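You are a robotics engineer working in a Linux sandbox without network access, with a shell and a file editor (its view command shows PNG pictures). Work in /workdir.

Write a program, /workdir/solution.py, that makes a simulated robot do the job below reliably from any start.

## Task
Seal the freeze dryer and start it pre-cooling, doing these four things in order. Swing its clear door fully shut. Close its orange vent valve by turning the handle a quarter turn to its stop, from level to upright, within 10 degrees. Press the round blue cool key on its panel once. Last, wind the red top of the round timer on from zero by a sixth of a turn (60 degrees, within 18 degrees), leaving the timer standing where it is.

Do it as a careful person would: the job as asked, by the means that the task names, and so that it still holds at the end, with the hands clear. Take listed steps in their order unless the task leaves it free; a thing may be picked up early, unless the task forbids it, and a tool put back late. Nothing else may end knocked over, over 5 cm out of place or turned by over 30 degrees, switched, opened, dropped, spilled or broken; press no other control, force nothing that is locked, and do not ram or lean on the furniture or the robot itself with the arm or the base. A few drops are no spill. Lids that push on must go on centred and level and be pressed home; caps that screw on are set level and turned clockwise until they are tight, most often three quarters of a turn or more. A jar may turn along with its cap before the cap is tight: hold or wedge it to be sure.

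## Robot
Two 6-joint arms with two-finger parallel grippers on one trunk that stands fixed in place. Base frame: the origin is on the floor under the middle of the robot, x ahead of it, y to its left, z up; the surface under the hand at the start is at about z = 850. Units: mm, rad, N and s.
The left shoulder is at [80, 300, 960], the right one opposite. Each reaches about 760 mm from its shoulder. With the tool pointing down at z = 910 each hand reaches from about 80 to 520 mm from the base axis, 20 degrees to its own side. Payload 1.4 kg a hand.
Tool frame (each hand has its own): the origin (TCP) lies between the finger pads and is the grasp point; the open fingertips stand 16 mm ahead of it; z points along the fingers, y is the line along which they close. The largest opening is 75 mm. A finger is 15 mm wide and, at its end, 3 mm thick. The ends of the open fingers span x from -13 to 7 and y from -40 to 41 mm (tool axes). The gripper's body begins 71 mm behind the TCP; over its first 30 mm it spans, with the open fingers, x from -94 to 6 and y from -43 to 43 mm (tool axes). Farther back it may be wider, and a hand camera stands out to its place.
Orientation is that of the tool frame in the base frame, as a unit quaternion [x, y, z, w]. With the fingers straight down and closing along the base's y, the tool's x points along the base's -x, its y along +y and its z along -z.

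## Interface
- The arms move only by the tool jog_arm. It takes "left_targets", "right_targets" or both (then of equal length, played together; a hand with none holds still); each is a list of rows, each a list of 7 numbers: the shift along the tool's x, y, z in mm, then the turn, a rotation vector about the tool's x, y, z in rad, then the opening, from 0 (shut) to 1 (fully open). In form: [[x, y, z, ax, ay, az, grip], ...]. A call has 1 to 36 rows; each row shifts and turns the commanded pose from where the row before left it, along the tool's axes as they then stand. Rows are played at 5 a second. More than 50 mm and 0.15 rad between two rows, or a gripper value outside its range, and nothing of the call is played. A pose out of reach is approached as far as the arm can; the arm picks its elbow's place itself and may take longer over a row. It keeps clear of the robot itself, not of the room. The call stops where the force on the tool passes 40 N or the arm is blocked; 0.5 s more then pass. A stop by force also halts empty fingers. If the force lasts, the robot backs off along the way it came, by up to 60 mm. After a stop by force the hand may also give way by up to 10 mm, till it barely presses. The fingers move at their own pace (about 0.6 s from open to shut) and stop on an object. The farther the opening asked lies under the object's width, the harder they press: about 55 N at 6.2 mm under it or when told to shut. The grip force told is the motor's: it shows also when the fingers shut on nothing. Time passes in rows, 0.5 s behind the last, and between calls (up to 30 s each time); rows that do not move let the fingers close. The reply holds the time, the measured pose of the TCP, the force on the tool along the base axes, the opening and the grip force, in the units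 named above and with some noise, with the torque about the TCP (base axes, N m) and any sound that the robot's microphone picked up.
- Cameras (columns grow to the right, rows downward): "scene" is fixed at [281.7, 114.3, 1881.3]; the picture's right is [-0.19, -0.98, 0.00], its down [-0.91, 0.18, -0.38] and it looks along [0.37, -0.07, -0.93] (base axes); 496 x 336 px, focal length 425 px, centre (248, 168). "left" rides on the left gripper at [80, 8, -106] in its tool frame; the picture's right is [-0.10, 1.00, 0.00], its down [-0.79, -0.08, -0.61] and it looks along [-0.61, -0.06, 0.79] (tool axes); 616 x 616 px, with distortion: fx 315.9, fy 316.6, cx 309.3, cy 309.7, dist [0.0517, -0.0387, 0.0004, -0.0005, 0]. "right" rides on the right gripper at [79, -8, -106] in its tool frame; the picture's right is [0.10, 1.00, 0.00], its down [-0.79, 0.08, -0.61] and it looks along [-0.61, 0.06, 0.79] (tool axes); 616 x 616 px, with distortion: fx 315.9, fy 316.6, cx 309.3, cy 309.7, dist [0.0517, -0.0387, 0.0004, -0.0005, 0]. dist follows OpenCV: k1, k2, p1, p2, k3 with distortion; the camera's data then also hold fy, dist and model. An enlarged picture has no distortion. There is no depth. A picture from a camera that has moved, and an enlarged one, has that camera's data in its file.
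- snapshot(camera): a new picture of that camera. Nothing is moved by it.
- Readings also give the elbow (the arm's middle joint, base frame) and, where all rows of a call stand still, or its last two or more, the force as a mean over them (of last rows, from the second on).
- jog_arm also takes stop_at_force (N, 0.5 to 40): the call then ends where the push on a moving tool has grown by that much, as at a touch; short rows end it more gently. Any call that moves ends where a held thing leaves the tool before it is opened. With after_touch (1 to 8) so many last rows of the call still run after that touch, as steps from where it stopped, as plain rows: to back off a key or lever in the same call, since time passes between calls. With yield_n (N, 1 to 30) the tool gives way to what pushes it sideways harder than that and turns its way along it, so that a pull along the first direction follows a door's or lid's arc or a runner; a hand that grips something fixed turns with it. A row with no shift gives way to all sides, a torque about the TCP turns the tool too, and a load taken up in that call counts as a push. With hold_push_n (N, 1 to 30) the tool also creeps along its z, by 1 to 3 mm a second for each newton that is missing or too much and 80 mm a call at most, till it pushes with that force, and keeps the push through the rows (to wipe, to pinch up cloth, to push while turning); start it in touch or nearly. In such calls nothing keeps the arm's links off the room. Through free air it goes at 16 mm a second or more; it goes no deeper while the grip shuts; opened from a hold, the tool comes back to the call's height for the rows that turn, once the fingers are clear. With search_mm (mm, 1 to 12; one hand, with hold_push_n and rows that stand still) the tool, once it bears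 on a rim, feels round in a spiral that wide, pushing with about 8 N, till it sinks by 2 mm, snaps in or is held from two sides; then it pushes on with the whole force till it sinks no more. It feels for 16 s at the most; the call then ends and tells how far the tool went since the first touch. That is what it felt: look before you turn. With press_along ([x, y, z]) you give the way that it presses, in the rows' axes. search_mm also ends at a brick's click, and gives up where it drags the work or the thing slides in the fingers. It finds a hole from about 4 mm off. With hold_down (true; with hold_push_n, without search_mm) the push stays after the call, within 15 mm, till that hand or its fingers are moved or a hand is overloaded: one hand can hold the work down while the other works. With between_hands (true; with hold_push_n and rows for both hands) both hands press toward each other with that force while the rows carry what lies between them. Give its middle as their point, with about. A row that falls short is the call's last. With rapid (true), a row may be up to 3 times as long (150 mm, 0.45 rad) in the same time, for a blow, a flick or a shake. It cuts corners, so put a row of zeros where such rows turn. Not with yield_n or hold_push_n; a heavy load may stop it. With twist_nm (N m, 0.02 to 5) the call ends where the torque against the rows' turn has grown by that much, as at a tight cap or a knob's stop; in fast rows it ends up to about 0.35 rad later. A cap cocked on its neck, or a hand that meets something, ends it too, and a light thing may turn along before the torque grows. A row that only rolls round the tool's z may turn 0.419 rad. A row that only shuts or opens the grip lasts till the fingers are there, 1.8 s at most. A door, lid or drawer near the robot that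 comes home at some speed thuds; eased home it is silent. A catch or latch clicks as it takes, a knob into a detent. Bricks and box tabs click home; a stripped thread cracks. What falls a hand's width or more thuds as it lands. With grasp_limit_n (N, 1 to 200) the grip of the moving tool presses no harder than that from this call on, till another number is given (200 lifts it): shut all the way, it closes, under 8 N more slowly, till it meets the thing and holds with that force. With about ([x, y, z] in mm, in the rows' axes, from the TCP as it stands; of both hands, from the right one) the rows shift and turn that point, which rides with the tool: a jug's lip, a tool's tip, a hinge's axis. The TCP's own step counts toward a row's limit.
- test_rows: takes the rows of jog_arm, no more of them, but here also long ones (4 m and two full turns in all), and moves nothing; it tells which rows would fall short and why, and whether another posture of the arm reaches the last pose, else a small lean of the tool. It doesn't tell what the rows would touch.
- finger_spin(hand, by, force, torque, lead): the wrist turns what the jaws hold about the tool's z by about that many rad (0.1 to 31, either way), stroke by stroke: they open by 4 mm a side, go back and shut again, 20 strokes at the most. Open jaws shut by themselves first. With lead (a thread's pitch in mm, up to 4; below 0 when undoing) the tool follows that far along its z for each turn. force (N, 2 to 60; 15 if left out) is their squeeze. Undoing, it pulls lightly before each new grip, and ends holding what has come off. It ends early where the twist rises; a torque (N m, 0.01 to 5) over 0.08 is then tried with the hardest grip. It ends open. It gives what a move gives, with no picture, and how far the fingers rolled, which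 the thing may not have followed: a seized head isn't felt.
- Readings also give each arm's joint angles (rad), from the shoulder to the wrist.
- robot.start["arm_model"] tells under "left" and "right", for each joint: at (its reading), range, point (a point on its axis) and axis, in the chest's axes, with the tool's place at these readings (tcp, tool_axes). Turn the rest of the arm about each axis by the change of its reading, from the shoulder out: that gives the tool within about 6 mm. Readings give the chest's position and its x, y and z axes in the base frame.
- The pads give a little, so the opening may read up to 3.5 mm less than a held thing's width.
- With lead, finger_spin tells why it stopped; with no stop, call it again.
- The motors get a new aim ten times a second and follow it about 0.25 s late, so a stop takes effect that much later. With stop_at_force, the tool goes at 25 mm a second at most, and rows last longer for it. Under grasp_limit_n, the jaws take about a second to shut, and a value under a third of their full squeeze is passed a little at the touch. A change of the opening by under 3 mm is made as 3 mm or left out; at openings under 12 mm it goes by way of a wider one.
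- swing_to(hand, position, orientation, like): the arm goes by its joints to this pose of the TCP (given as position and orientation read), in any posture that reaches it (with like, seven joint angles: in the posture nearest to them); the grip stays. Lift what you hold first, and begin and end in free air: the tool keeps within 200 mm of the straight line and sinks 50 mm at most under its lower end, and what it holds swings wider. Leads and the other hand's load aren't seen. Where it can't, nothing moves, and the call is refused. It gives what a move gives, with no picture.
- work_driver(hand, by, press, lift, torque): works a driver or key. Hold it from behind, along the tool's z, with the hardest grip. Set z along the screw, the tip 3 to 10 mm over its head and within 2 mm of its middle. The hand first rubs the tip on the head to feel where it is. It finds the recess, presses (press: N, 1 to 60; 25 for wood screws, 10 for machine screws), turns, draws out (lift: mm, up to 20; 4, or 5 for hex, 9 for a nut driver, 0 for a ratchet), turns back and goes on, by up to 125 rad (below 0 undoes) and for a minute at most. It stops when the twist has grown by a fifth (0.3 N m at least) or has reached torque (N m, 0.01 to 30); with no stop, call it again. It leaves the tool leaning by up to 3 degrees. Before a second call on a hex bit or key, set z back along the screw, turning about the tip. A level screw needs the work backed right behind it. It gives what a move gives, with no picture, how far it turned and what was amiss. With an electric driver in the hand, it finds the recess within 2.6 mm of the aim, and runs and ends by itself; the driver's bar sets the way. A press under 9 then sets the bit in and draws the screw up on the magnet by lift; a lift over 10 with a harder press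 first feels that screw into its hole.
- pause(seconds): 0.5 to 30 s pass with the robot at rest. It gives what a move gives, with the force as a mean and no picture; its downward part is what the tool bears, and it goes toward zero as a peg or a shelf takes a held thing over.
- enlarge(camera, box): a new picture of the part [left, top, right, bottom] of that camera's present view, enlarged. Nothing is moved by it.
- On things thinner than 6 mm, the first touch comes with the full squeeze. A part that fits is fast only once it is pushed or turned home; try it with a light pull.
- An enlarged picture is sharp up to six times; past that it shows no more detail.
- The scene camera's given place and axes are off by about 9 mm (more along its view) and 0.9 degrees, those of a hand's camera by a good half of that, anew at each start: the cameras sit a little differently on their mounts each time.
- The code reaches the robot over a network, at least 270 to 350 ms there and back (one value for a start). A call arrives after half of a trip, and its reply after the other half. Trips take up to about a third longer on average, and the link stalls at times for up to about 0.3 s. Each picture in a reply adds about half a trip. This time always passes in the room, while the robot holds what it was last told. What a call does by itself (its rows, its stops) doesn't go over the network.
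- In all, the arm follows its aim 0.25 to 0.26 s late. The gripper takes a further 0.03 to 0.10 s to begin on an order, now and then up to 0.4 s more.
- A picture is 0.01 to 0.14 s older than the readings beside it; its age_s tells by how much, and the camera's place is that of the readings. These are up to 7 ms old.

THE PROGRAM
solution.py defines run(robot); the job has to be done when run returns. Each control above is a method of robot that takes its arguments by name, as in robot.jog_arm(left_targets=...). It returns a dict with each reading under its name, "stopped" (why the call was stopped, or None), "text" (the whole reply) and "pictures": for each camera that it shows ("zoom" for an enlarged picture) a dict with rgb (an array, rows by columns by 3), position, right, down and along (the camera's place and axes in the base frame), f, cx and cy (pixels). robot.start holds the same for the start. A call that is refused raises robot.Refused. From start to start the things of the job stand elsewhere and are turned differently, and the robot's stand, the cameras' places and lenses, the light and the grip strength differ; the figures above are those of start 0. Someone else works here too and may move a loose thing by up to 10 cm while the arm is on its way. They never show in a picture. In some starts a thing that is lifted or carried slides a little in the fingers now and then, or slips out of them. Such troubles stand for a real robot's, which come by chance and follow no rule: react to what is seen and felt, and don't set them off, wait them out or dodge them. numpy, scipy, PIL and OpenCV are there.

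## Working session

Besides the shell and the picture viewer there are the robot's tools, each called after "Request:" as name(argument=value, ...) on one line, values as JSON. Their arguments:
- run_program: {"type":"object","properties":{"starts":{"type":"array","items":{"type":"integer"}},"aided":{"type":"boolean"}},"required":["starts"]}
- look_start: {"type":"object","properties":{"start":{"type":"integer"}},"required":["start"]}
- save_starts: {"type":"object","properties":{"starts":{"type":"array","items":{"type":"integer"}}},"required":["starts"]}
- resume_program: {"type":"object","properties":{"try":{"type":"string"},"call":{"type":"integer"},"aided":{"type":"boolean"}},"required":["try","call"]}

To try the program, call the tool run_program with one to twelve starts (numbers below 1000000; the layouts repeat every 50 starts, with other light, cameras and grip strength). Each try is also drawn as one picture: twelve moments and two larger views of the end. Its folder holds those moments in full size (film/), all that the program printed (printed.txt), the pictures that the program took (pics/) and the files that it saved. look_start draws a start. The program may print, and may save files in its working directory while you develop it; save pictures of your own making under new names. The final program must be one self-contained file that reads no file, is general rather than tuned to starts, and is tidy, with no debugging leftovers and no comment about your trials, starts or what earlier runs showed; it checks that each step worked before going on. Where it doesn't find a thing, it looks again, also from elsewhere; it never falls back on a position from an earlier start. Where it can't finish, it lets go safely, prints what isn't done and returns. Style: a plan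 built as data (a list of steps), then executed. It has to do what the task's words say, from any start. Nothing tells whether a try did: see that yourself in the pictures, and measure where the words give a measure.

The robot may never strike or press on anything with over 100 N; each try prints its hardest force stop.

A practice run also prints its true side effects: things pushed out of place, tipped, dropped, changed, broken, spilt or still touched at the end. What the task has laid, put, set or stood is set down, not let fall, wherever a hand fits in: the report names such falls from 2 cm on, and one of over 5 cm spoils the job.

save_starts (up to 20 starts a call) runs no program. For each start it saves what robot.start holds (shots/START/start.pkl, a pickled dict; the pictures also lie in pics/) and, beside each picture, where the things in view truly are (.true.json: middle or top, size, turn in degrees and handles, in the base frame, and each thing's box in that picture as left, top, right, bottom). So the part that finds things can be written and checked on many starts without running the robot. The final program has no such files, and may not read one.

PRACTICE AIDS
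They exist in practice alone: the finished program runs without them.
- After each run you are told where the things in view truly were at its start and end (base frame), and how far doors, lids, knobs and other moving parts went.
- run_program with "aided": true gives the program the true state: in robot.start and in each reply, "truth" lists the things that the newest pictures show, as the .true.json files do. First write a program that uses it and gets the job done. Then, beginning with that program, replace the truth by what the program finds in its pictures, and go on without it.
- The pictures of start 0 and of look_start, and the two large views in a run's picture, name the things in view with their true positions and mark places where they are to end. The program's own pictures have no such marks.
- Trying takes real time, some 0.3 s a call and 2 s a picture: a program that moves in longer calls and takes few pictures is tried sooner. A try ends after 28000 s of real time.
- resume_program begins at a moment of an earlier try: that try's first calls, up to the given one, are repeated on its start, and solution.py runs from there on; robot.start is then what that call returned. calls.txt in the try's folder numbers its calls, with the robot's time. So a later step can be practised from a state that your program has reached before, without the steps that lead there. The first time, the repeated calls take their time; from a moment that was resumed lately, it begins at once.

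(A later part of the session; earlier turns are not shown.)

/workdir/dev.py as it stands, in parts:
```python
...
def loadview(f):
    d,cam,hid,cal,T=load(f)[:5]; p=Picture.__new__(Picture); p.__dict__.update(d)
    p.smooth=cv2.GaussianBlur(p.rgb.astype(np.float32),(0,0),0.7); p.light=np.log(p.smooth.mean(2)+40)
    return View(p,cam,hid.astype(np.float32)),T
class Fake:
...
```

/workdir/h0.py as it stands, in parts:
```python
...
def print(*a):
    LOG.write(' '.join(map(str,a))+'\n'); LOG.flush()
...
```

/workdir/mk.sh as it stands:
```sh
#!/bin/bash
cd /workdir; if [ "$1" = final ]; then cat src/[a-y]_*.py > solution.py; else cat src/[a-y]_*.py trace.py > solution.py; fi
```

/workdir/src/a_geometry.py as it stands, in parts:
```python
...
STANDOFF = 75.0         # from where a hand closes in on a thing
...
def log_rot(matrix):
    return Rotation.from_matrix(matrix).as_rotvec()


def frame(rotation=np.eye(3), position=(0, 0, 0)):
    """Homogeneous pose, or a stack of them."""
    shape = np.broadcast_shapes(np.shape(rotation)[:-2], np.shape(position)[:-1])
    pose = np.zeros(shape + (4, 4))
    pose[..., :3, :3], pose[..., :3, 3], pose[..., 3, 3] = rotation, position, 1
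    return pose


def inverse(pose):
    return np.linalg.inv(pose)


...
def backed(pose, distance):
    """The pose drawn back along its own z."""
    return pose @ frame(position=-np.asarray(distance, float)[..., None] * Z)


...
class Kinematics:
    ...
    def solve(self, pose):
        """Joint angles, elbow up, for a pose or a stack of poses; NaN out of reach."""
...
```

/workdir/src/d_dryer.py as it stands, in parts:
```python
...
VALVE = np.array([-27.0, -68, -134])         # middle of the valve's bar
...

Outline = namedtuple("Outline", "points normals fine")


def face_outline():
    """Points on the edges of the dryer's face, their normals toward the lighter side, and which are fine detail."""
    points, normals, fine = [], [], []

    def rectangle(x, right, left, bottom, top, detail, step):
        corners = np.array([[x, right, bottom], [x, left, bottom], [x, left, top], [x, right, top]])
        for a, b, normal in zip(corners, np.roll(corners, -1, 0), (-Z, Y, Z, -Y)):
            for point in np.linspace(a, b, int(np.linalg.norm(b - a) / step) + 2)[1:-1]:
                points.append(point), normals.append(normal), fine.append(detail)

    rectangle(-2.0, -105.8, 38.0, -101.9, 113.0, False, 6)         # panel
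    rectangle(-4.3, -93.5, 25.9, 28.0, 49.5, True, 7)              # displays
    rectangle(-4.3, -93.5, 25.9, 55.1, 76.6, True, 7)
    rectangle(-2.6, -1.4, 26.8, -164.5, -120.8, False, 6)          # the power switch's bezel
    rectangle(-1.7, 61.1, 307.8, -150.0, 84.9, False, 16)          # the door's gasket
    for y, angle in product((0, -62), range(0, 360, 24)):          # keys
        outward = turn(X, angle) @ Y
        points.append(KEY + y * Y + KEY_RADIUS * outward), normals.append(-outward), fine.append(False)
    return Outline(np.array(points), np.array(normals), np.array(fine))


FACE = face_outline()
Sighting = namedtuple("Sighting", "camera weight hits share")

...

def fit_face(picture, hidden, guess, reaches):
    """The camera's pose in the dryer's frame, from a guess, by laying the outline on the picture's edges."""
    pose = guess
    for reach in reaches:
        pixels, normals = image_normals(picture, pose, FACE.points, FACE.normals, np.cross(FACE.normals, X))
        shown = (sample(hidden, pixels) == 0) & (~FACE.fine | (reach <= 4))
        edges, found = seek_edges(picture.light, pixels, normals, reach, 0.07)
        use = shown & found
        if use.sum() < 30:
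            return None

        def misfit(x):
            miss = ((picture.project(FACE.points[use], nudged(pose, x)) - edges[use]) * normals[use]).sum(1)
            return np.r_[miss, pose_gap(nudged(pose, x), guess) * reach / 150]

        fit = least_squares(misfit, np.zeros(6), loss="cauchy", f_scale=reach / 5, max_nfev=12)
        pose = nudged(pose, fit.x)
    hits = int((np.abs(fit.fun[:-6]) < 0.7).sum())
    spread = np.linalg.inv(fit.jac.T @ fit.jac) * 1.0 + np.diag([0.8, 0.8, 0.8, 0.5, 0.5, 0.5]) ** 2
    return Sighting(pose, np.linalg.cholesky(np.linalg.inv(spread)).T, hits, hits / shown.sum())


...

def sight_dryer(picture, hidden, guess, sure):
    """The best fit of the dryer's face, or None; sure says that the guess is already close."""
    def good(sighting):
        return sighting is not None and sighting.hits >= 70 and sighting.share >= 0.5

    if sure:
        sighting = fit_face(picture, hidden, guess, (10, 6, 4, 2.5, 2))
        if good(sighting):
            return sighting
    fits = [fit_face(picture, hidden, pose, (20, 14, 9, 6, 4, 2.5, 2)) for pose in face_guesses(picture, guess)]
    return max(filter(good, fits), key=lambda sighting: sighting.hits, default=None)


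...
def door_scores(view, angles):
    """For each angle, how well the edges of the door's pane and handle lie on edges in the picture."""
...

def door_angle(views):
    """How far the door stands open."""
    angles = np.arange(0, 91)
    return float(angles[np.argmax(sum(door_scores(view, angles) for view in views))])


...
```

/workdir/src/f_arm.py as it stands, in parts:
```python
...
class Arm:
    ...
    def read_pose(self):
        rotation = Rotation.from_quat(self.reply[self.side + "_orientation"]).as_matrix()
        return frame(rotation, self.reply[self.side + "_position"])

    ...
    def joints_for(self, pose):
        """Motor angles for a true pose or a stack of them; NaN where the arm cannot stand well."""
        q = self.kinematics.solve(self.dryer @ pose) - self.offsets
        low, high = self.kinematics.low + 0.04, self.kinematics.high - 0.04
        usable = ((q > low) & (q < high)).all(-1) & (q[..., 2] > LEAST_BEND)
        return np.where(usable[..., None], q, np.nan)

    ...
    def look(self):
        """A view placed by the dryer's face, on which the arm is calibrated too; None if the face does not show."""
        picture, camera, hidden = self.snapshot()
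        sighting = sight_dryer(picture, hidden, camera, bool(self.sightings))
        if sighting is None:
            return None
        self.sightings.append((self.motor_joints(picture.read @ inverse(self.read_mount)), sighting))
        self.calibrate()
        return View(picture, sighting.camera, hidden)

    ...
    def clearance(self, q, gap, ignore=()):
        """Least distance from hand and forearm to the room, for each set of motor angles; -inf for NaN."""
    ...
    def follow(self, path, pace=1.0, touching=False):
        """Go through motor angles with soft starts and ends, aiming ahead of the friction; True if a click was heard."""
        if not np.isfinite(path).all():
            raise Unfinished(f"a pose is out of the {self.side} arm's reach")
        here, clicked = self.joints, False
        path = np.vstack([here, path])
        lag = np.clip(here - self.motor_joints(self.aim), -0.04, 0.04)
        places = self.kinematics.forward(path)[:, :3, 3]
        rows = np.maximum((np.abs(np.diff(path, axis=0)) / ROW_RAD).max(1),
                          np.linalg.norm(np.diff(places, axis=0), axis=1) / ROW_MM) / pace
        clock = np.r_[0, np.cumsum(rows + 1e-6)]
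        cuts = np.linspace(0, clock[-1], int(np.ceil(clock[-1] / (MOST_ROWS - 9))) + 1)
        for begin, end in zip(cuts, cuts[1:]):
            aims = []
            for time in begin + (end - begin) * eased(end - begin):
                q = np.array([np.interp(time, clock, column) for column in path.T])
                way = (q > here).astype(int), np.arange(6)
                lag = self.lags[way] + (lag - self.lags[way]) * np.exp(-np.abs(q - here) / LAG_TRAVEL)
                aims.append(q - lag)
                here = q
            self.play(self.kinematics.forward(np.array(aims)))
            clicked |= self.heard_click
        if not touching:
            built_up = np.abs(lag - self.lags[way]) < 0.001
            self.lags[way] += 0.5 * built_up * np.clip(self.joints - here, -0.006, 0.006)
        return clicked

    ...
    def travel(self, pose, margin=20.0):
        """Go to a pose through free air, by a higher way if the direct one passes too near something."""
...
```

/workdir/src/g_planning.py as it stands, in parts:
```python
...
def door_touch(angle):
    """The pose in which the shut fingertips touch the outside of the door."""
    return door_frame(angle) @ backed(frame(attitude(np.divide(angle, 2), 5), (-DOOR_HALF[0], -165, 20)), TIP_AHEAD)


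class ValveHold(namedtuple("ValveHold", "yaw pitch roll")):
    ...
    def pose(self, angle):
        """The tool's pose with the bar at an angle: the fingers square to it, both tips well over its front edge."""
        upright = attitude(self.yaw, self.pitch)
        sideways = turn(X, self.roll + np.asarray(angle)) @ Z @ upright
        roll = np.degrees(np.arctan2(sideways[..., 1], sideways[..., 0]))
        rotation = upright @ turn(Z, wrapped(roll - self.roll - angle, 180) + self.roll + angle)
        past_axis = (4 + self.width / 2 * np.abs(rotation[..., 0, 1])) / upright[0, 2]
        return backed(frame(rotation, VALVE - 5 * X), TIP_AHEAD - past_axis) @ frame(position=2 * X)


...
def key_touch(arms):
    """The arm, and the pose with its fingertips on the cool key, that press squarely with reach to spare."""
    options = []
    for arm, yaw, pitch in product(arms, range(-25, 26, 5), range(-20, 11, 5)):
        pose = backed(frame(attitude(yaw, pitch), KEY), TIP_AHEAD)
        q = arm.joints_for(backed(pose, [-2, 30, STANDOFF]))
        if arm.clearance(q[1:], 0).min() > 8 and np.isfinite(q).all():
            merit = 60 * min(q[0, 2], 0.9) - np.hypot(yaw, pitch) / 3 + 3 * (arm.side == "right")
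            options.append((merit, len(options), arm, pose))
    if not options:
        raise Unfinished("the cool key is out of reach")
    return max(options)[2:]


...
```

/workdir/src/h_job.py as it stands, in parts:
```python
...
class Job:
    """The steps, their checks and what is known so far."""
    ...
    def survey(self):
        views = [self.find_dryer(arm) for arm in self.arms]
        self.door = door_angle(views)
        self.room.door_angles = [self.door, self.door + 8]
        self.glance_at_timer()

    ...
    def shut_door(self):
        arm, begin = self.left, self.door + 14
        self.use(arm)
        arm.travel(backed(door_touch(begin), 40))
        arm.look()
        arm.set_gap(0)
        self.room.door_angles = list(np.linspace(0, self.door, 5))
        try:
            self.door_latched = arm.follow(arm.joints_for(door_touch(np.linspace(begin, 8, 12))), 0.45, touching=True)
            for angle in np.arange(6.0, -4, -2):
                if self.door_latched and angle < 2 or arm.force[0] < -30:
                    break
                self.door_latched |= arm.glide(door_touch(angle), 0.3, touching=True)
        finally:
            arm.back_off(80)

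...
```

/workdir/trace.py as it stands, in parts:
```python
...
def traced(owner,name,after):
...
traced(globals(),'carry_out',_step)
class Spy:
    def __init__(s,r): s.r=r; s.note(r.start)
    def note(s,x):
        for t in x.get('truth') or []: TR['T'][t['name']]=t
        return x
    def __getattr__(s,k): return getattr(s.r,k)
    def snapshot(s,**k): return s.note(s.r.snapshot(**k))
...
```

View /workdir/v/a.png

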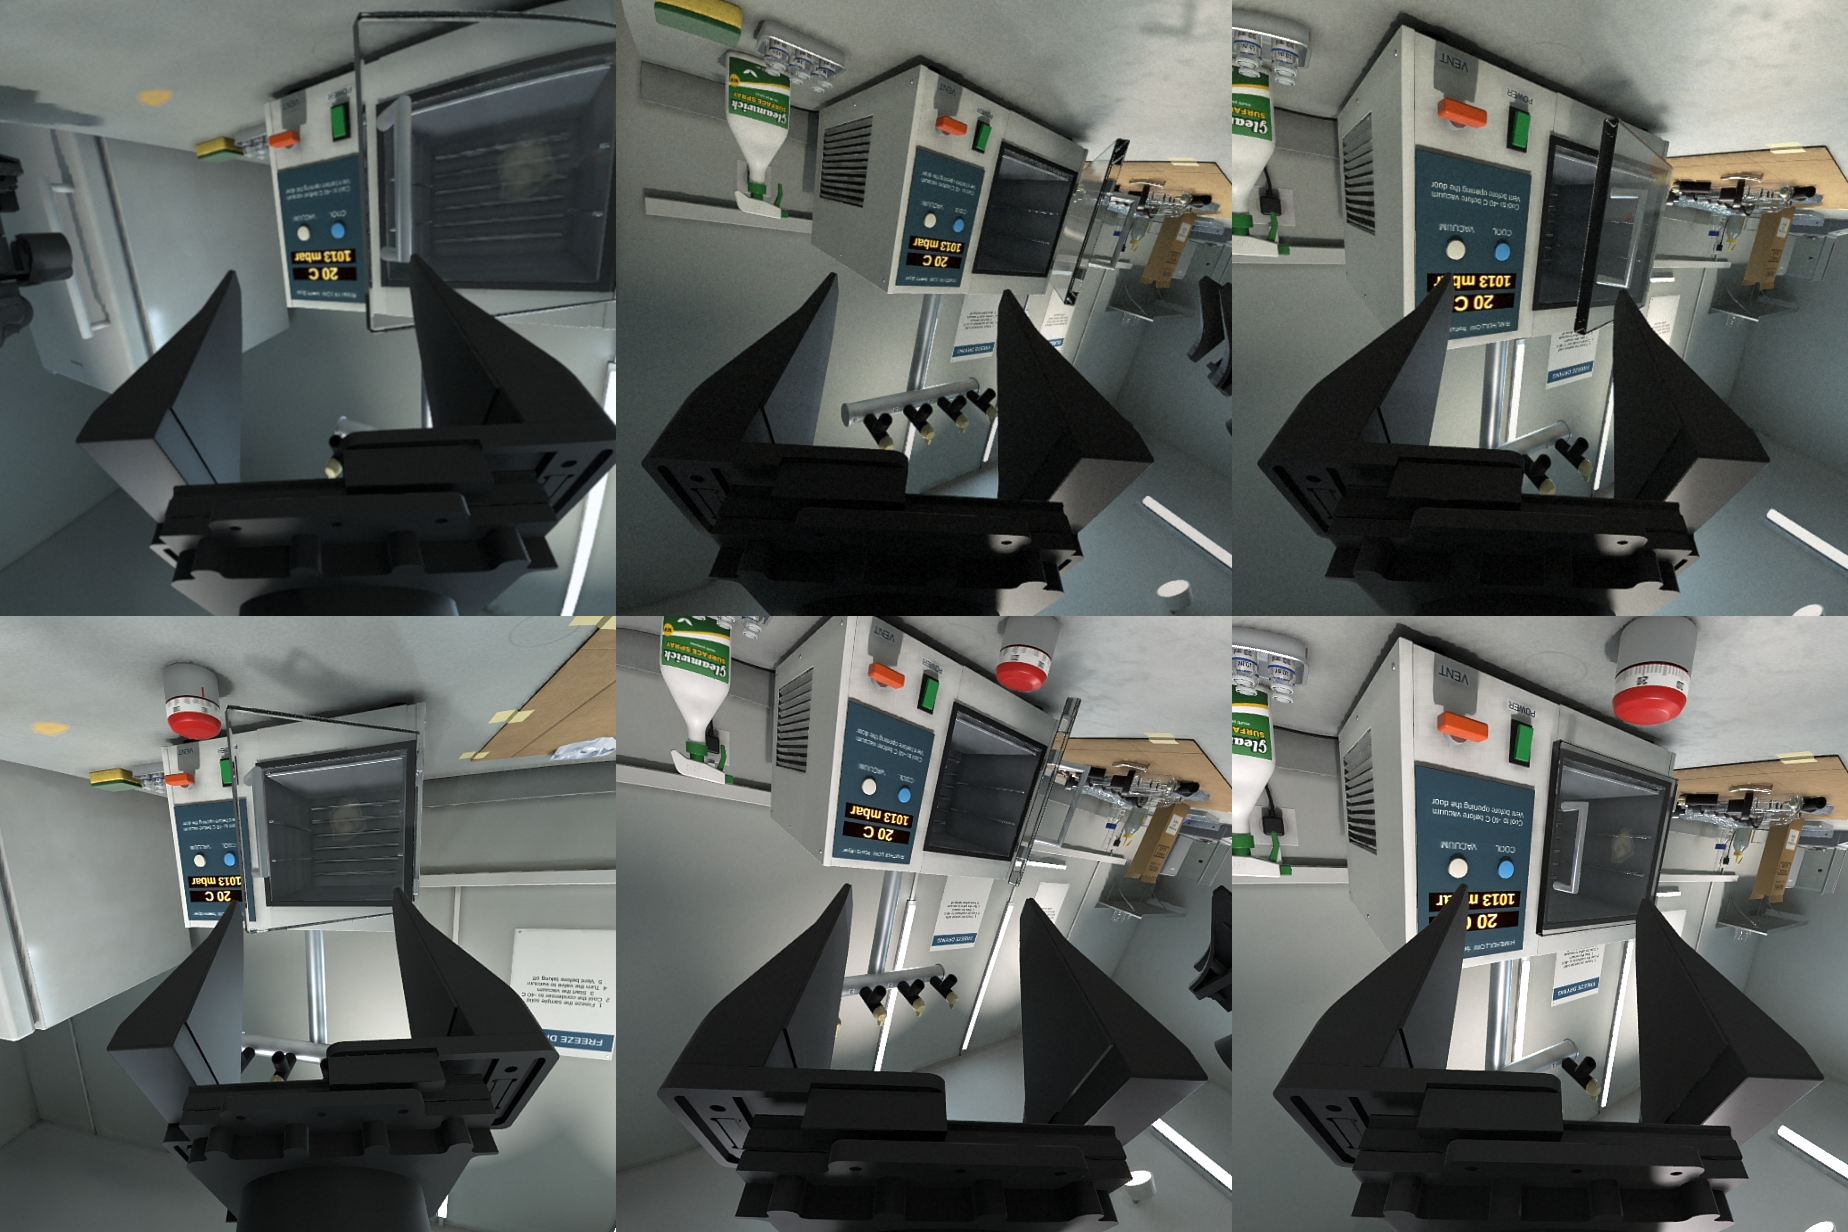

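```bash
cd /workdir && head -12 runs/016_start5/calls.txt | cut -c1-300; cat > q2.py <<'E'
exec(open('dev.py').read())
A=np.arange(0,91)
for f in ['5/v01','5/v02','0/v02','0/v03','12/v01','12/v02','5/v04','5/v06','0/v05','12/v04']:
    v,T=loadview(f'runs/016_start{f}.pkl'); s=door_scores(v,A)
    pk=[i for i in np.argsort(-s) if s[i]==s[max(0,i-3):i+4].max()][:4]
    print(f,T['freeze dryer door']['now'],[(int(i),round(float(s[i]),2)) for i in pk])
E
python3 q2.py
```

```text
1 2.2 s jog_arm
2 8.4 s jog_arm
3 10.3 s pause
4 10.6 s snapshot
5 13.2 s jog_arm
6 19.4 s jog_arm
7 21.3 s pause
8 21.6 s snapshot
9 22.5 s snapshot
10 28.6 s jog_arm
11 30.4 s pause
12 30.7 s snapshot
5/v01 40.0 [(0, 0.65), (39, 0.5), (43, 0.49), (33, 0.39)]
5/v02 40.0 [(30, 0.71), (40, 0.65), (0, 0.57), (20, 0.37)]
0/v02 40.0 [(41, 0.79), (0, 0.74), (13, 0.59), (77, 0.28)]
0/v03 40.0 [(0, 0.65), (41, 0.59), (71, 0.39), (32, 0.37)]
12/v01 40.0 [(0, 0.68), (41, 0.52), (48, 0.39), (23, 0.35)]
12/v02 40.0 [(0, 0.67), (40, 0.5), (27, 0.39), (73, 0.33)]
5/v04 18.2 [(19, 0.72), (0, 0.39), (8, 0.37), (48, 0.2)]
5/v06 0.0 [(1, 0.87), (23, 0.35), (47, 0.21), (35, 0.19)]
0/v05 0.0 [(0, 0.88), (22, 0.32), (46, 0.18), (34, 0.18)]
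12/v04 -0.0 [(1, 0.88), (23, 0.34), (34, 0.19), (13, 0.18)]
```

```bash
cd /workdir && sed -n 10,30p runs/016_start5/calls.txt | tr '\n' ';'; cat > solution.py <<'E'
def run(robot):
    print(robot.start['text'])
E
```

```text
10 28.6 s jog_arm;11 30.4 s pause;12 30.7 s snapshot;13 32.5 s jog_arm;14 36.9 s jog_arm;15 40.3 s jog_arm;16 43.8 s jog_arm;17 47.2 s jog_arm;18 50.6 s jog_arm;19 54.0 s jog_arm;20 59.5 s jog_arm;21 61.7 s jog_arm;22 68.6 s jog_arm;23 73.2 s jog_arm;24 75.0 s pause;25 75.3 s snapshot;26 81.4 s jog_arm;27 87.7 s jog_arm;28 89.5 s pause;29 89.8 s snapshot;30 91.7 s jog_arm;
```

Request:
resume_program(try="016_start5", call=14)

```text
start 5: the program ran to its end; ended at 37 s after 0 calls; force stops 0; side effects: dryer door is still touched; picture: runs/017_start5/film.png
truly, at the start (base frame, mm): freeze dryer door middle [650.0, 279.0, 1030.0], turned to 40.0 degrees (shut 0.0, open 115.0); vent valve middle [724.0, 0.0, 928.0], turned to 90.0 degrees (shut 0.0, open 90.0); cool key middle [746.0, 68.0, 1062.0], slid to -0.0 (shut 0.0, open 2.0); dial middle [360.0, -122.0, 898.0], turned to 0.0 degrees (shut 0.0, open 355.0); kitchen timer middle [360.0, -122.0, 867.0], turned 60.0 degrees; freeze dryer power switch middle [743.0, 80.0, 920.0], turned to -11.0 degrees (shut 11.0, open -11.0)
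truly, at the end (base frame, mm): freeze dryer door middle [716.0, 249.0, 1030.0], turned to 8.6 degrees (shut 0.0, open 115.0); vent valve middle [724.0, 0.0, 928.0], turned to 90.0 degrees (shut 0.0, open 90.0); cool key middle [746.0, 68.0, 1062.0], slid to -0.0 (shut 0.0, open 2.0); dial middle [360.0, -122.0, 898.0], turned to 0.0 degrees (shut 0.0, open 355.0); vacuum key middle [746.0, 6.0, 1062.0], slid to -0.0 (shut 0.0, open 2.0); freeze dryer power switch middle [743.0, 80.0, 920.0], turned to -11.0 degrees (shut 11.0, open -11.0); kitchen timer middle [360.0, -122.0, 867.0], turned 60.0 degrees; empty glass vial middle [880.0, -136.0, 874.0], turned -90.0 degrees; empty glass vial middle [920.0, -136.0, 874.0], turned -90.0 degrees; empty glass vial middle [880.0, -170.0, 874.0], turned -90.0 degrees; empty vial tray middle [900.0, -170.0, 861.0], turned -90.0 degrees; empty glass vial middle [920.0, -170.0, 874.0], turned -90.0 degrees; empty glass vial middle [880.0, -204.0, 874.0], turned -90.0 degrees
truly, parts that move: freeze dryer door turns from 0 (shut) to 115 (open) degrees: 40 at the start, 8.6 to 40 on the way, 8.6 at the end; vent valve turns from 0 (shut) to 90 (open) degrees: 90 at the start, 90 to 90 on the way, 90 at the end; cool key slides from 0 (shut) to 2 (open) mm: -0 at the start, -0 to -0 on the way, -0 at the end; dial turns from 0 (shut) to 355 (open) degrees: 0 at the start, 0 to 0 on the way, 0 at the end; freeze dryer power switch turns from 11 (shut) to -11 (open) degrees: -11 at the start, -11 to -11 on the way, -11 at the end; vacuum key slides from 0 (shut) to 2 (open) mm: -0 at the start, -0 to -0 on the way, -0 at the end
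time: 36.9
left_position: [673.6, 154.2, 1072.5]
left_orientation: [0.077, 0.715, -0.095, 0.689]
left_ft_force: [-12.6, -8.6, -0.1]
left_moment: [0.21, -0.28, 1.1]
left_finger_gap: 12.1
left_gripper_force: 50.0
left_joint angles: [0.227, 0.51, 0.0, 1.564, -0.469, 1.553, 0.03]
left_elbow: [205.0, 267.0, 1189.9]
right_position: [408.4, -230.1, 1084.7]
right_orientation: [-0.23, 0.796, 0.153, 0.539]
right_ft_force: [1.3, 1.7, 1.3]
right_moment: [0.02, 0.06, -0.05]
right_finger_gap: 75.1
right_gripper_force: 0.0
right_joint angles: [-0.012, -0.419, 0.0, 2.161, 0.272, 1.045, -0.239]
right_elbow: [-28.0, -299.1, 1201.1]
left joints allow a turn about the tool's z of: [1.92, -1.92]
chest position: [-0.4, -0.1, 959.9]
chest axes: [[1.0, 0.0, 0.0003], [0.0, 1.0, 0.0003], [-0.0003, -0.0003, 1.0]]
```

```bash
cd /workdir && python3 - <<'E'
import re
def sub(f,a,b,n=1):
    s=open(f).read(); assert s.count(a)>=1,(f,a); open(f,'w').write(s.replace(a,b))
f='src/d_dryer.py'
sub(f,'''Outline = namedtuple("Outline", "points normals fine")


def face_outline():''','''Outline = namedtuple("Outline", "points normals fine")


def face_outline(door_open):''')
sub(f,'''    rectangle(-1.7, 61.1, 307.8, -150.0, 84.9, False, 16)          # the door's gasket
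''','''    if door_open:
        rectangle(-1.7, 61.1, 307.8, -150.0, 84.9, False, 16)      # the door's gasket
''')
sub(f,'''FACE = face_outline()
''','')
s=open(f).read()
s=s.replace('FACE.','face.').replace('def fit_face(picture, hidden, guess, reaches)','def fit_face(picture, hidden, face, guess, reaches)').replace('def sight_dryer(picture, hidden, guess, sure)','def sight_dryer(picture, hidden, face, guess, sure)').replace('fit_face(picture, hidden, guess, (10','fit_face(picture, hidden, face, guess, (10').replace('fit_face(picture, hidden, pose, (20','fit_face(picture, hidden, face, pose, (20')
s=s.replace('''def door_angle(views):
    """How far the door stands open."""
    angles = np.arange(0, 91)
''','''def door_angle(views, least=0):
    """How far the door stands open."""
    angles = np.arange(least, 91)
''')
s=s.replace('np.linalg.inv(fit.jac.T @ fit.jac) * 1.0','np.linalg.inv(fit.jac.T @ fit.jac) * 4.0')
open(f,'w').write(s)
f='src/f_arm.py'
sub(f,'''        sighting = sight_dryer(picture, hidden, camera, bool(self.sightings))''','''        face = face_outline(door_open=min(self.room.door_angles, default=90) > 20)
        sighting = sight_dryer(picture, hidden, face, camera, bool(self.sightings))''')
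sub(f,'''        if not touching:
            built_up = np.abs(lag - self.lags[way]) < 0.001
            self.lags[way] += 0.5 * built_up * np.clip(self.joints - here, -0.006, 0.006)
''','''        if not touching:
            built_up = np.abs(lag - self.lags[way]) < 0.001
            self.lags[way] += 0.5 * built_up * np.clip(self.joints - here, -0.006, 0.006)
''')
f='src/g_planning.py'
sub(f,'frame(rotation, VALVE - 5 * X)','frame(rotation, VALVE - 8 * X)')
sub(f,'''        q = arm.joints_for(backed(pose, [-2, 30, STANDOFF]))
        if arm.clearance(q[1:], 0).min() > 8 and np.isfinite(q).all():
            merit = 60 * min(q[0, 2], 0.9) - np.hypot(yaw, pitch) / 3 + 3 * (arm.side == "right")''','''        q = arm.joints_for(backed(pose, [14, 30, STANDOFF]))
        if arm.clearance(q[1:], 0).min() > 8 and np.isfinite(q).all():
            merit = 60 * min(q[0, 2], 1.0) - np.hypot(yaw, pitch) / 3 + 3 * (arm.side == "right")''')
f='src/h_job.py'
sub(f,'''        self.door = door_angle(views)
        self.room.door_angles = [self.door, self.door + 8]
''','''        self.door = max(door_angle(views, least=10), 42)
        self.room.door_angles = [self.door - 15, self.door, self.door + 8]
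''')
sub(f,'''        arm.travel(backed(door_touch(begin), 40))
        arm.look()
''','''        arm.travel(backed(door_touch(begin), 40))
''')
sub('trace.py','''class Spy:''','''CALLS=[]
def _play(n,r,dt,arm,poses):
    CALLS.append(dict(side=arm.side,t=arm.reply['time'],aims=arm.kinematics.solve(np.array(poses)),aim=arm.aim,q=arm.joints,read=arm.read_pose(),lags=arm.lags.copy(),F=arm.force,gap=arm.gap,kind='play',text=arm.reply['text'][:0]+'|'.join(l for l in arm.reply['text'].split('\\n') if not l.startswith(('left','right','chest','time')))))
def _follow(n,r,dt,arm,path,*a): CALLS[-1].update(kind='follow',goal=np.array(path)[-1],args=a); pickle.dump(CALLS,open('calls.pkl','wb'))
traced(Arm,'play',_play); traced(Arm,'follow',_follow)
class Spy:''')
E
./mk.sh && cat > q3.py <<'E'
exec(open('dev.py').read())
G=[]
for n in range(20):
    j=Job(Fake(n))
    for a in j.arms:
        if a.found_mount is None: print(n,a.side,'none'); continue
        d=inverse(a.read_mount)@a.found_mount; G.append(np.r_[d[:3,3],np.degrees(log_rot(d[:3,:3]))])
G=np.array(G); print(G.mean(0),G.std(0)); print(G[:,2].round(1))
E
python3 q3.py
```

```text
[-0.01 -0.11  0.47  0.01 -0.   -0.  ] [2.37 2.34 6.35 0.21 0.23 0.28]
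[-10.4   7.   -5.9   5.6   3.    4.3  -2.3   6.5  -5.9  11.2   6.2   0.8  -1.3  -5.1   6.1  -7.1   4.8   0.4   5.2  -8.5   0.9   5.1  -2.    5.6   3.1   3.1  -5.3 -10.1   7.1  -6.3   7.8  -7.8  11.
   0.9  -5.    3.6  -2.4   9.3 -14.6  -0. ]
```

Request:
run_program(starts=[0,1,2,3,4,11,12,13], aided=true)

```text
start 0: the program ran to its end; ended at 375 s after 137 calls; force stops 3, the hardest at 46 N; side effects: none; picture: runs/018_start0/film.png
truly, at the start (base frame, mm): freeze dryer door middle [700.0, 179.0, 1030.0], turned to 40.0 degrees (shut 0.0, open 115.0); vent valve middle [775.0, -100.0, 928.0], turned to 90.0 degrees (shut 0.0, open 90.0); cool key middle [796.0, -32.0, 1062.0], slid to -0.0 (shut 0.0, open 2.0); dial middle [657.0, 19.0, 898.0], turned to 0.0 degrees (shut 0.0, open 355.0); kitchen timer middle [657.0, 19.0, 867.0], turned -146.0 degrees; left cupboard door middle [429.0, 264.0, 460.0], turned to 0.0 degrees (shut 0.0, open 108.0)
truly, at the end (base frame, mm): freeze dryer door middle [786.0, 148.0, 1030.0], turned to -0.0 degrees (shut 0.0, open 115.0); vent valve middle [775.0, -100.0, 928.0], turned to -0.0 degrees (shut 0.0, open 90.0); cool key middle [796.0, -32.0, 1062.0], slid to -0.0 (shut 0.0, open 2.0); dial middle [659.0, 18.0, 898.0], turned to 1.0 degrees (shut 0.0, open 355.0)
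truly, parts that move: freeze dryer door turns from 0 (shut) to 115 (open) degrees: 40 at the start, 0 to 40 on the way, -0 at the end; vent valve turns from 0 (shut) to 90 (open) degrees: 90 at the start, -0 to 90 on the way, -0 at the end; cool key slides from 0 (shut) to 2 (open) mm: -0 at the start, -0 to -0 on the way, -0 at the end; dial turns from 0 (shut) to 355 (open) degrees: 0 at the start, 0 to 1.3 on the way, 1 at the end; left cupboard door turns from 0 (shut) to 108 (open) degrees: 0 at the start, 0 to 0 on the way, 0 at the end; vacuum key slides from 0 (shut) to 2 (open) mm: -0 at the start, -0 to -0 on the way, -0 at the end; freeze dryer power switch turns from 11 (shut) to -11 (open) degrees: -11 at the start, -11 to -11 on the way, -11 at the end; spray bottle trigger turns from 0 (shut) to 20 (open) degrees: -0 at the start, -0 to -0 on the way, -0 at the end
close the vent valve: the right arm was stopped: stopped in row 18 (right hand): the held thing left the tool; the commanded pose is now the measured one
press the cool key: the left arm was stopped: stopped in row 8 (left hand): the force on the tool passed its limit at 46 N (the readings are from after the stop); the commanded pose is now the measured one
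press the cool key: the left arm was stopped: stopped in row 1 (left hand): the force on the tool passed its limit at 40 N (the readings are from after the stop); the commanded pose is now the measured one
press the cool key: the left arm was stopped: stopped in row 1 (left hand): the force on the tool passed its limit at 40 N (the readings are from after the stop); the commanded pose is now the measured one
Not done: press the cool key, wind the timer

start 1: the program ran to its end; ended at 265 s after 105 calls; force stops 0; side effects: none; picture: runs/018_start1/film.png
truly, at the start (base frame, mm): freeze dryer door middle [650.0, 179.0, 1030.0], turned to 40.0 degrees (shut 0.0, open 115.0); vent valve middle [724.0, -100.0, 928.0], turned to 90.0 degrees (shut 0.0, open 90.0); cool key middle [746.0, -32.0, 1062.0], slid to -0.0 (shut 0.0, open 2.0); dial middle [576.0, 27.0, 898.0], turned to 0.0 degrees (shut 0.0, open 355.0); kitchen timer middle [576.0, 27.0, 867.0], turned 172.0 degrees; vacuum key middle [746.0, -94.0, 1062.0], slid to -0.0 (shut 0.0, open 2.0)
truly, at the end (base frame, mm): freeze dryer door middle [736.0, 148.0, 1030.0], turned to 0.0 degrees (shut 0.0, open 115.0); vent valve middle [724.0, -100.0, 928.0], turned to -0.0 degrees (shut 0.0, open 90.0); cool key middle [746.0, -32.0, 1062.0], slid to -0.0 (shut 0.0, open 2.0); dial middle [579.0, 28.0, 898.0], turned to 53.2 degrees (shut 0.0, open 355.0); kitchen timer middle [579.0, 28.0, 867.0], turned 165.0 degrees; vacuum key middle [746.0, -94.0, 1062.0], slid to -0.0 (shut 0.0, open 2.0)
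truly, parts that move: freeze dryer door turns from 0 (shut) to 115 (open) degrees: 40 at the start, 0 to 40 on the way, 0 at the end; vent valve turns from 0 (shut) to 90 (open) degrees: 90 at the start, -0 to 90 on the way, -0 at the end; cool key slides from 0 (shut) to 2 (open) mm: -0 at the start, -0 to 0.8 on the way, -0 at the end; dial turns from 0 (shut) to 355 (open) degrees: 0 at the start, 0 to 57.1 on the way, 53.2 at the end; vacuum key slides from 0 (shut) to 2 (open) mm: -0 at the start, -0 to -0 on the way, -0 at the end; freeze dryer power switch turns from 11 (shut) to -11 (open) degrees: -11 at the start, -11 to -11 on the way, -11 at the end
All done; the timer is wound by 64 degrees.

start 2: the program ran to its end; ended at 269 s after 111 calls; force stops 0; side effects: none; picture: runs/018_start2/film.png
truly, at the start (base frame, mm): freeze dryer door middle [650.0, 129.0, 1030.0], turned to 40.0 degrees (shut 0.0, open 115.0); vent valve middle [724.0, -150.0, 928.0], turned to 90.0 degrees (shut 0.0, open 90.0); cool key middle [746.0, -82.0, 1062.0], slid to -0.0 (shut 0.0, open 2.0); dial middle [576.0, -217.0, 898.0], turned to 0.0 degrees (shut 0.0, open 355.0); kitchen timer middle [576.0, -217.0, 867.0], turned -29.0 degrees; freeze dryer power switch middle [743.0, -70.0, 920.0], turned to -11.0 degrees (shut 11.0, open -11.0); vacuum key middle [746.0, -144.0, 1062.0], slid to -0.0 (shut 0.0, open 2.0); right cupboard door middle [379.0, -214.0, 460.0], turned to 0.0 degrees (shut 0.0, open 108.0); left cupboard door middle [379.0, 214.0, 460.0], turned to 0.0 degrees (shut 0.0, open 108.0)
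truly, at the end (base frame, mm): freeze dryer door middle [736.0, 98.0, 1030.0], turned to -0.0 degrees (shut 0.0, open 115.0); vent valve middle [724.0, -150.0, 928.0], turned to -0.0 degrees (shut 0.0, open 90.0); cool key middle [746.0, -82.0, 1062.0], slid to -0.0 (shut 0.0, open 2.0); dial middle [577.0, -216.0, 898.0], turned to 57.2 degrees (shut 0.0, open 355.0); kitchen timer middle [577.0, -216.0, 867.0], turned -32.0 degrees; vacuum key middle [746.0, -144.0, 1062.0], slid to -0.0 (shut 0.0, open 2.0)
truly, parts that move: freeze dryer door turns from 0 (shut) to 115 (open) degrees: 40 at the start, 0 to 40 on the way, -0 at the end; vent valve turns from 0 (shut) to 90 (open) degrees: 90 at the start, -0 to 90 on the way, -0 at the end; cool key slides from 0 (shut) to 2 (open) mm: -0 at the start, -0 to 1.3 on the way, -0 at the end; dial turns from 0 (shut) to 355 (open) degrees: 0 at the start, 0 to 59.1 on the way, 57.2 at the end; freeze dryer power switch turns from 11 (shut) to -11 (open) degrees: -11 at the start, -11 to -11 on the way, -11 at the end; vacuum key slides from 0 (shut) to 2 (open) mm: -0 at the start, -0 to -0 on the way, -0 at the end; right cupboard door turns from 0 (shut) to 108 (open) degrees: 0 at the start, 0 to 0 on the way, 0 at the end; left cupboard door turns from 0 (shut) to 108 (open) degrees: 0 at the start, 0 to 0 on the way, 0 at the end
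All done; the timer is wound by 60 degrees.

start 3: the program ran to its end; ended at 242 s after 98 calls; force stops 0; side effects: none; picture: runs/018_start3/film.png
truly, at the start (base frame, mm): freeze dryer door middle [650.0, 179.0, 1030.0], turned to 40.0 degrees (shut 0.0, open 115.0); vent valve middle [724.0, -100.0, 928.0], turned to 90.0 degrees (shut 0.0, open 90.0); cool key middle [746.0, -32.0, 1062.0], slid to -0.0 (shut 0.0, open 2.0); dial middle [561.0, -30.0, 898.0], turned to 0.0 degrees (shut 0.0, open 355.0); kitchen timer middle [561.0, -30.0, 867.0], turned -89.0 degrees; vacuum key middle [746.0, -94.0, 1062.0], slid to -0.0 (shut 0.0, open 2.0); freeze dryer power switch middle [743.0, -20.0, 920.0], turned to -11.0 degrees (shut 11.0, open -11.0)
truly, at the end (base frame, mm): freeze dryer door middle [736.0, 148.0, 1030.0], turned to -0.0 degrees (shut 0.0, open 115.0); vent valve middle [724.0, -100.0, 928.0], turned to -0.0 degrees (shut 0.0, open 90.0); cool key middle [746.0, -32.0, 1062.0], slid to -0.0 (shut 0.0, open 2.0); dial middle [563.0, -28.0, 898.0], turned to 55.1 degrees (shut 0.0, open 355.0); kitchen timer middle [563.0, -28.0, 867.0], turned -94.0 degrees; vacuum key middle [746.0, -94.0, 1062.0], slid to -0.0 (shut 0.0, open 2.0)
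truly, parts that move: freeze dryer door turns from 0 (shut) to 115 (open) degrees: 40 at the start, 0 to 40 on the way, -0 at the end; vent valve turns from 0 (shut) to 90 (open) degrees: 90 at the start, -0 to 90 on the way, -0 at the end; cool key slides from 0 (shut) to 2 (open) mm: -0 at the start, -0 to 0.7 on the way, -0 at the end; dial turns from 0 (shut) to 355 (open) degrees: 0 at the start, 0 to 57.8 on the way, 55.1 at the end; vacuum key slides from 0 (shut) to 2 (open) mm: -0 at the start, -0 to -0 on the way, -0 at the end; freeze dryer power switch turns from 11 (shut) to -11 (open) degrees: -11 at the start, -11 to -11 on the way, -11 at the end
All done; the timer is wound by 62 degrees.

start 4: the program ran to its end; ended at 246 s after 97 calls; force stops 0; side effects: none; picture: runs/018_start4/film.png
truly, at the start (base frame, mm): freeze dryer door middle [650.0, 179.0, 1030.0], turned to 40.0 degrees (shut 0.0, open 115.0); vent valve middle [724.0, -100.0, 928.0], turned to 90.0 degrees (shut 0.0, open 90.0); cool key middle [746.0, -32.0, 1062.0], slid to -0.0 (shut 0.0, open 2.0); dial middle [373.0, -140.0, 898.0], turned to 0.0 degrees (shut 0.0, open 355.0); kitchen timer middle [373.0, -140.0, 867.0], turned -33.0 degrees; vacuum key middle [746.0, -94.0, 1062.0], slid to -0.0 (shut 0.0, open 2.0); freeze dryer power switch middle [743.0, -20.0, 920.0], turned to -11.0 degrees (shut 11.0, open -11.0)
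truly, at the end (base frame, mm): freeze dryer door middle [736.0, 148.0, 1030.0], turned to 0.0 degrees (shut 0.0, open 115.0); vent valve middle [724.0, -100.0, 928.0], turned to -0.0 degrees (shut 0.0, open 90.0); cool key middle [746.0, -32.0, 1062.0], slid to -0.0 (shut 0.0, open 2.0); dial middle [370.0, -139.0, 898.0], turned to 59.3 degrees (shut 0.0, open 355.0); kitchen timer middle [370.0, -139.0, 867.0], turned -34.0 degrees; vacuum key middle [746.0, -94.0, 1062.0], slid to -0.0 (shut 0.0, open 2.0)
truly, parts that move: freeze dryer door turns from 0 (shut) to 115 (open) degrees: 40 at the start, 0 to 40 on the way, 0 at the end; vent valve turns from 0 (shut) to 90 (open) degrees: 90 at the start, -0 to 90 on the way, -0 at the end; cool key slides from 0 (shut) to 2 (open) mm: -0 at the start, -0 to 0.8 on the way, -0 at the end; dial turns from 0 (shut) to 355 (open) degrees: 0 at the start, 0 to 61.1 on the way, 59.3 at the end; vacuum key slides from 0 (shut) to 2 (open) mm: -0 at the start, -0 to -0 on the way, -0 at the end; freeze dryer power switch turns from 11 (shut) to -11 (open) degrees: -11 at the start, -11 to -11 on the way, -11 at the end
All done; the timer is wound by 60 degrees.

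start 11: the program ran to its end; ended at 514 s after 191 calls; force stops 0; side effects: none; picture: runs/018_start11/film.png
truly, at the start (base frame, mm): freeze dryer door middle [700.0, 179.0, 1030.0], turned to 40.0 degrees (shut 0.0, open 115.0); vent valve middle [775.0, -100.0, 928.0], turned to 90.0 degrees (shut 0.0, open 90.0); cool key middle [796.0, -32.0, 1062.0], slid to -0.0 (shut 0.0, open 2.0); dial middle [691.0, 11.0, 898.0], turned to 0.0 degrees (shut 0.0, open 355.0); kitchen timer middle [691.0, 11.0, 867.0], turned 131.0 degrees; left cupboard door middle [429.0, 264.0, 460.0], turned to 0.0 degrees (shut 0.0, open 108.0); right cupboard door middle [429.0, -164.0, 460.0], turned to 0.0 degrees (shut 0.0, open 108.0)
truly, at the end (base frame, mm): freeze dryer door middle [786.0, 148.0, 1030.0], turned to 0.0 degrees (shut 0.0, open 115.0); vent valve middle [775.0, -100.0, 928.0], turned to -0.0 degrees (shut 0.0, open 90.0); cool key middle [796.0, -32.0, 1062.0], slid to -0.0 (shut 0.0, open 2.0); dial middle [691.0, 10.0, 898.0], turned to 0.2 degrees (shut 0.0, open 355.0)
truly, parts that move: freeze dryer door turns from 0 (shut) to 115 (open) degrees: 40 at the start, 0 to 40 on the way, 0 at the end; vent valve turns from 0 (shut) to 90 (open) degrees: 90 at the start, -0 to 90 on the way, -0 at the end; cool key slides from 0 (shut) to 2 (open) mm: -0 at the start, -0 to 1 on the way, -0 at the end; dial turns from 0 (shut) to 355 (open) degrees: 0 at the start, 0 to 0.2 on the way, 0.2 at the end; left cupboard door turns from 0 (shut) to 108 (open) degrees: 0 at the start, 0 to 0 on the way, 0 at the end; right cupboard door turns from 0 (shut) to 108 (open) degrees: 0 at the start, 0 to 0 on the way, 0 at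 the end; vacuum key slides from 0 (shut) to 2 (open) mm: -0 at the start, -0 to -0 on the way, -0 at the end; freeze dryer power switch turns from 11 (shut) to -11 (open) degrees: -11 at the start, -11 to -11 on the way, -11 at the end
wind the timer: the timer was moved
wind the timer: the timer was moved
wind the timer: the timer was moved
wind the timer: the timer was moved
wind the timer: the timer was moved
wind the timer: the timer was moved
wind the timer: the timer was moved
wind the timer: the timer was moved
Not done: wind the timer

start 12: the program ran to its end; ended at 209 s after 74 calls; force stops 0; side effects: none; picture: runs/018_start12/film.png
truly, at the start (base frame, mm): freeze dryer door middle [700.0, 179.0, 1030.0], turned to 40.0 degrees (shut 0.0, open 115.0); vent valve middle [775.0, -100.0, 928.0], turned to 90.0 degrees (shut 0.0, open 90.0); cool key middle [796.0, -32.0, 1062.0], slid to -0.0 (shut 0.0, open 2.0); dial middle [542.0, -46.0, 898.0], turned to 0.0 degrees (shut 0.0, open 355.0); kitchen timer middle [542.0, -46.0, 867.0], turned 58.0 degrees; left cupboard door middle [429.0, 264.0, 460.0], turned to 0.0 degrees (shut 0.0, open 108.0); right cupboard door middle [429.0, -164.0, 460.0], turned to 0.0 degrees (shut 0.0, open 108.0)
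truly, at the end (base frame, mm): freeze dryer door middle [786.0, 148.0, 1030.0], turned to -0.0 degrees (shut 0.0, open 115.0); vent valve middle [775.0, -100.0, 928.0], turned to -0.0 degrees (shut 0.0, open 90.0); cool key middle [796.0, -32.0, 1062.0], slid to -0.0 (shut 0.0, open 2.0); dial middle [542.0, -46.0, 898.0], turned to 0.0 degrees (shut 0.0, open 355.0); kitchen timer middle [542.0, -46.0, 867.0], turned 58.0 degrees
truly, parts that move: freeze dryer door turns from 0 (shut) to 115 (open) degrees: 40 at the start, 0 to 40 on the way, -0 at the end; vent valve turns from 0 (shut) to 90 (open) degrees: 90 at the start, -0 to 90 on the way, -0 at the end; cool key slides from 0 (shut) to 2 (open) mm: -0 at the start, -0 to 0.6 on the way, -0 at the end; dial turns from 0 (shut) to 355 (open) degrees: 0 at the start, 0 to 0 on the way, 0 at the end; left cupboard door turns from 0 (shut) to 108 (open) degrees: 0 at the start, 0 to 0 on the way, 0 at the end; right cupboard door turns from 0 (shut) to 108 (open) degrees: 0 at the start, 0 to 0 on the way, 0 at the end; vacuum key slides from 0 (shut) to 2 (open) mm: -0 at the start, -0 to -0 on the way, -0 at the end; freeze dryer power switch turns from 11 (shut) to -11 (open) degrees: -11 at the start, -11 to -11 on the way, -11 at the end
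Not done: press the cool key, wind the timer

start 13: the program ran to its end; ended at 335 s after 123 calls; force stops 0; side effects: none; picture: runs/018_start13/film.png
truly, at the start (base frame, mm): freeze dryer door middle [700.0, 179.0, 1030.0], turned to 40.0 degrees (shut 0.0, open 115.0); vent valve middle [775.0, -100.0, 928.0], turned to 90.0 degrees (shut 0.0, open 90.0); cool key middle [796.0, -32.0, 1062.0], slid to -0.0 (shut 0.0, open 2.0); dial middle [657.0, -149.0, 898.0], turned to 0.0 degrees (shut 0.0, open 355.0); kitchen timer middle [657.0, -149.0, 867.0], turned 32.0 degrees; left cupboard door middle [429.0, 264.0, 460.0], turned to 0.0 degrees (shut 0.0, open 108.0); right cupboard door middle [429.0, -164.0, 460.0], turned to 0.0 degrees (shut 0.0, open 108.0)
truly, at the end (base frame, mm): freeze dryer door middle [786.0, 148.0, 1030.0], turned to -0.0 degrees (shut 0.0, open 115.0); vent valve middle [775.0, -100.0, 928.0], turned to -0.0 degrees (shut 0.0, open 90.0); cool key middle [796.0, -32.0, 1062.0], slid to -0.0 (shut 0.0, open 2.0); dial middle [641.0, -152.0, 898.0], turned to 0.9 degrees (shut 0.0, open 355.0); kitchen timer middle [641.0, -152.0, 867.0], turned 41.0 degrees
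truly, parts that move: freeze dryer door turns from 0 (shut) to 115 (open) degrees: 40 at the start, 0 to 40 on the way, -0 at the end; vent valve turns from 0 (shut) to 90 (open) degrees: 90 at the start, -0 to 90 on the way, -0 at the end; cool key slides from 0 (shut) to 2 (open) mm: -0 at the start, -0 to 0.7 on the way, -0 at the end; dial turns from 0 (shut) to 355 (open) degrees: 0 at the start, 0 to 0.9 on the way, 0.9 at the end; left cupboard door turns from 0 (shut) to 108 (open) degrees: 0 at the start, 0 to 0 on the way, 0 at the end; right cupboard door turns from 0 (shut) to 108 (open) degrees: 0 at the start, 0 to 0 on the way, 0 at the end; vacuum key slides from 0 (shut) to 2 (open) mm: -0 at the start, -0 to -0 on the way, -0 at the end; freeze dryer power switch turns from 11 (shut) to -11 (open) degrees: -11 at the start, -11 to -11 on the way, -11 at the end
close the vent valve: the timer was moved
Not done: press the cool key, wind the timer
```

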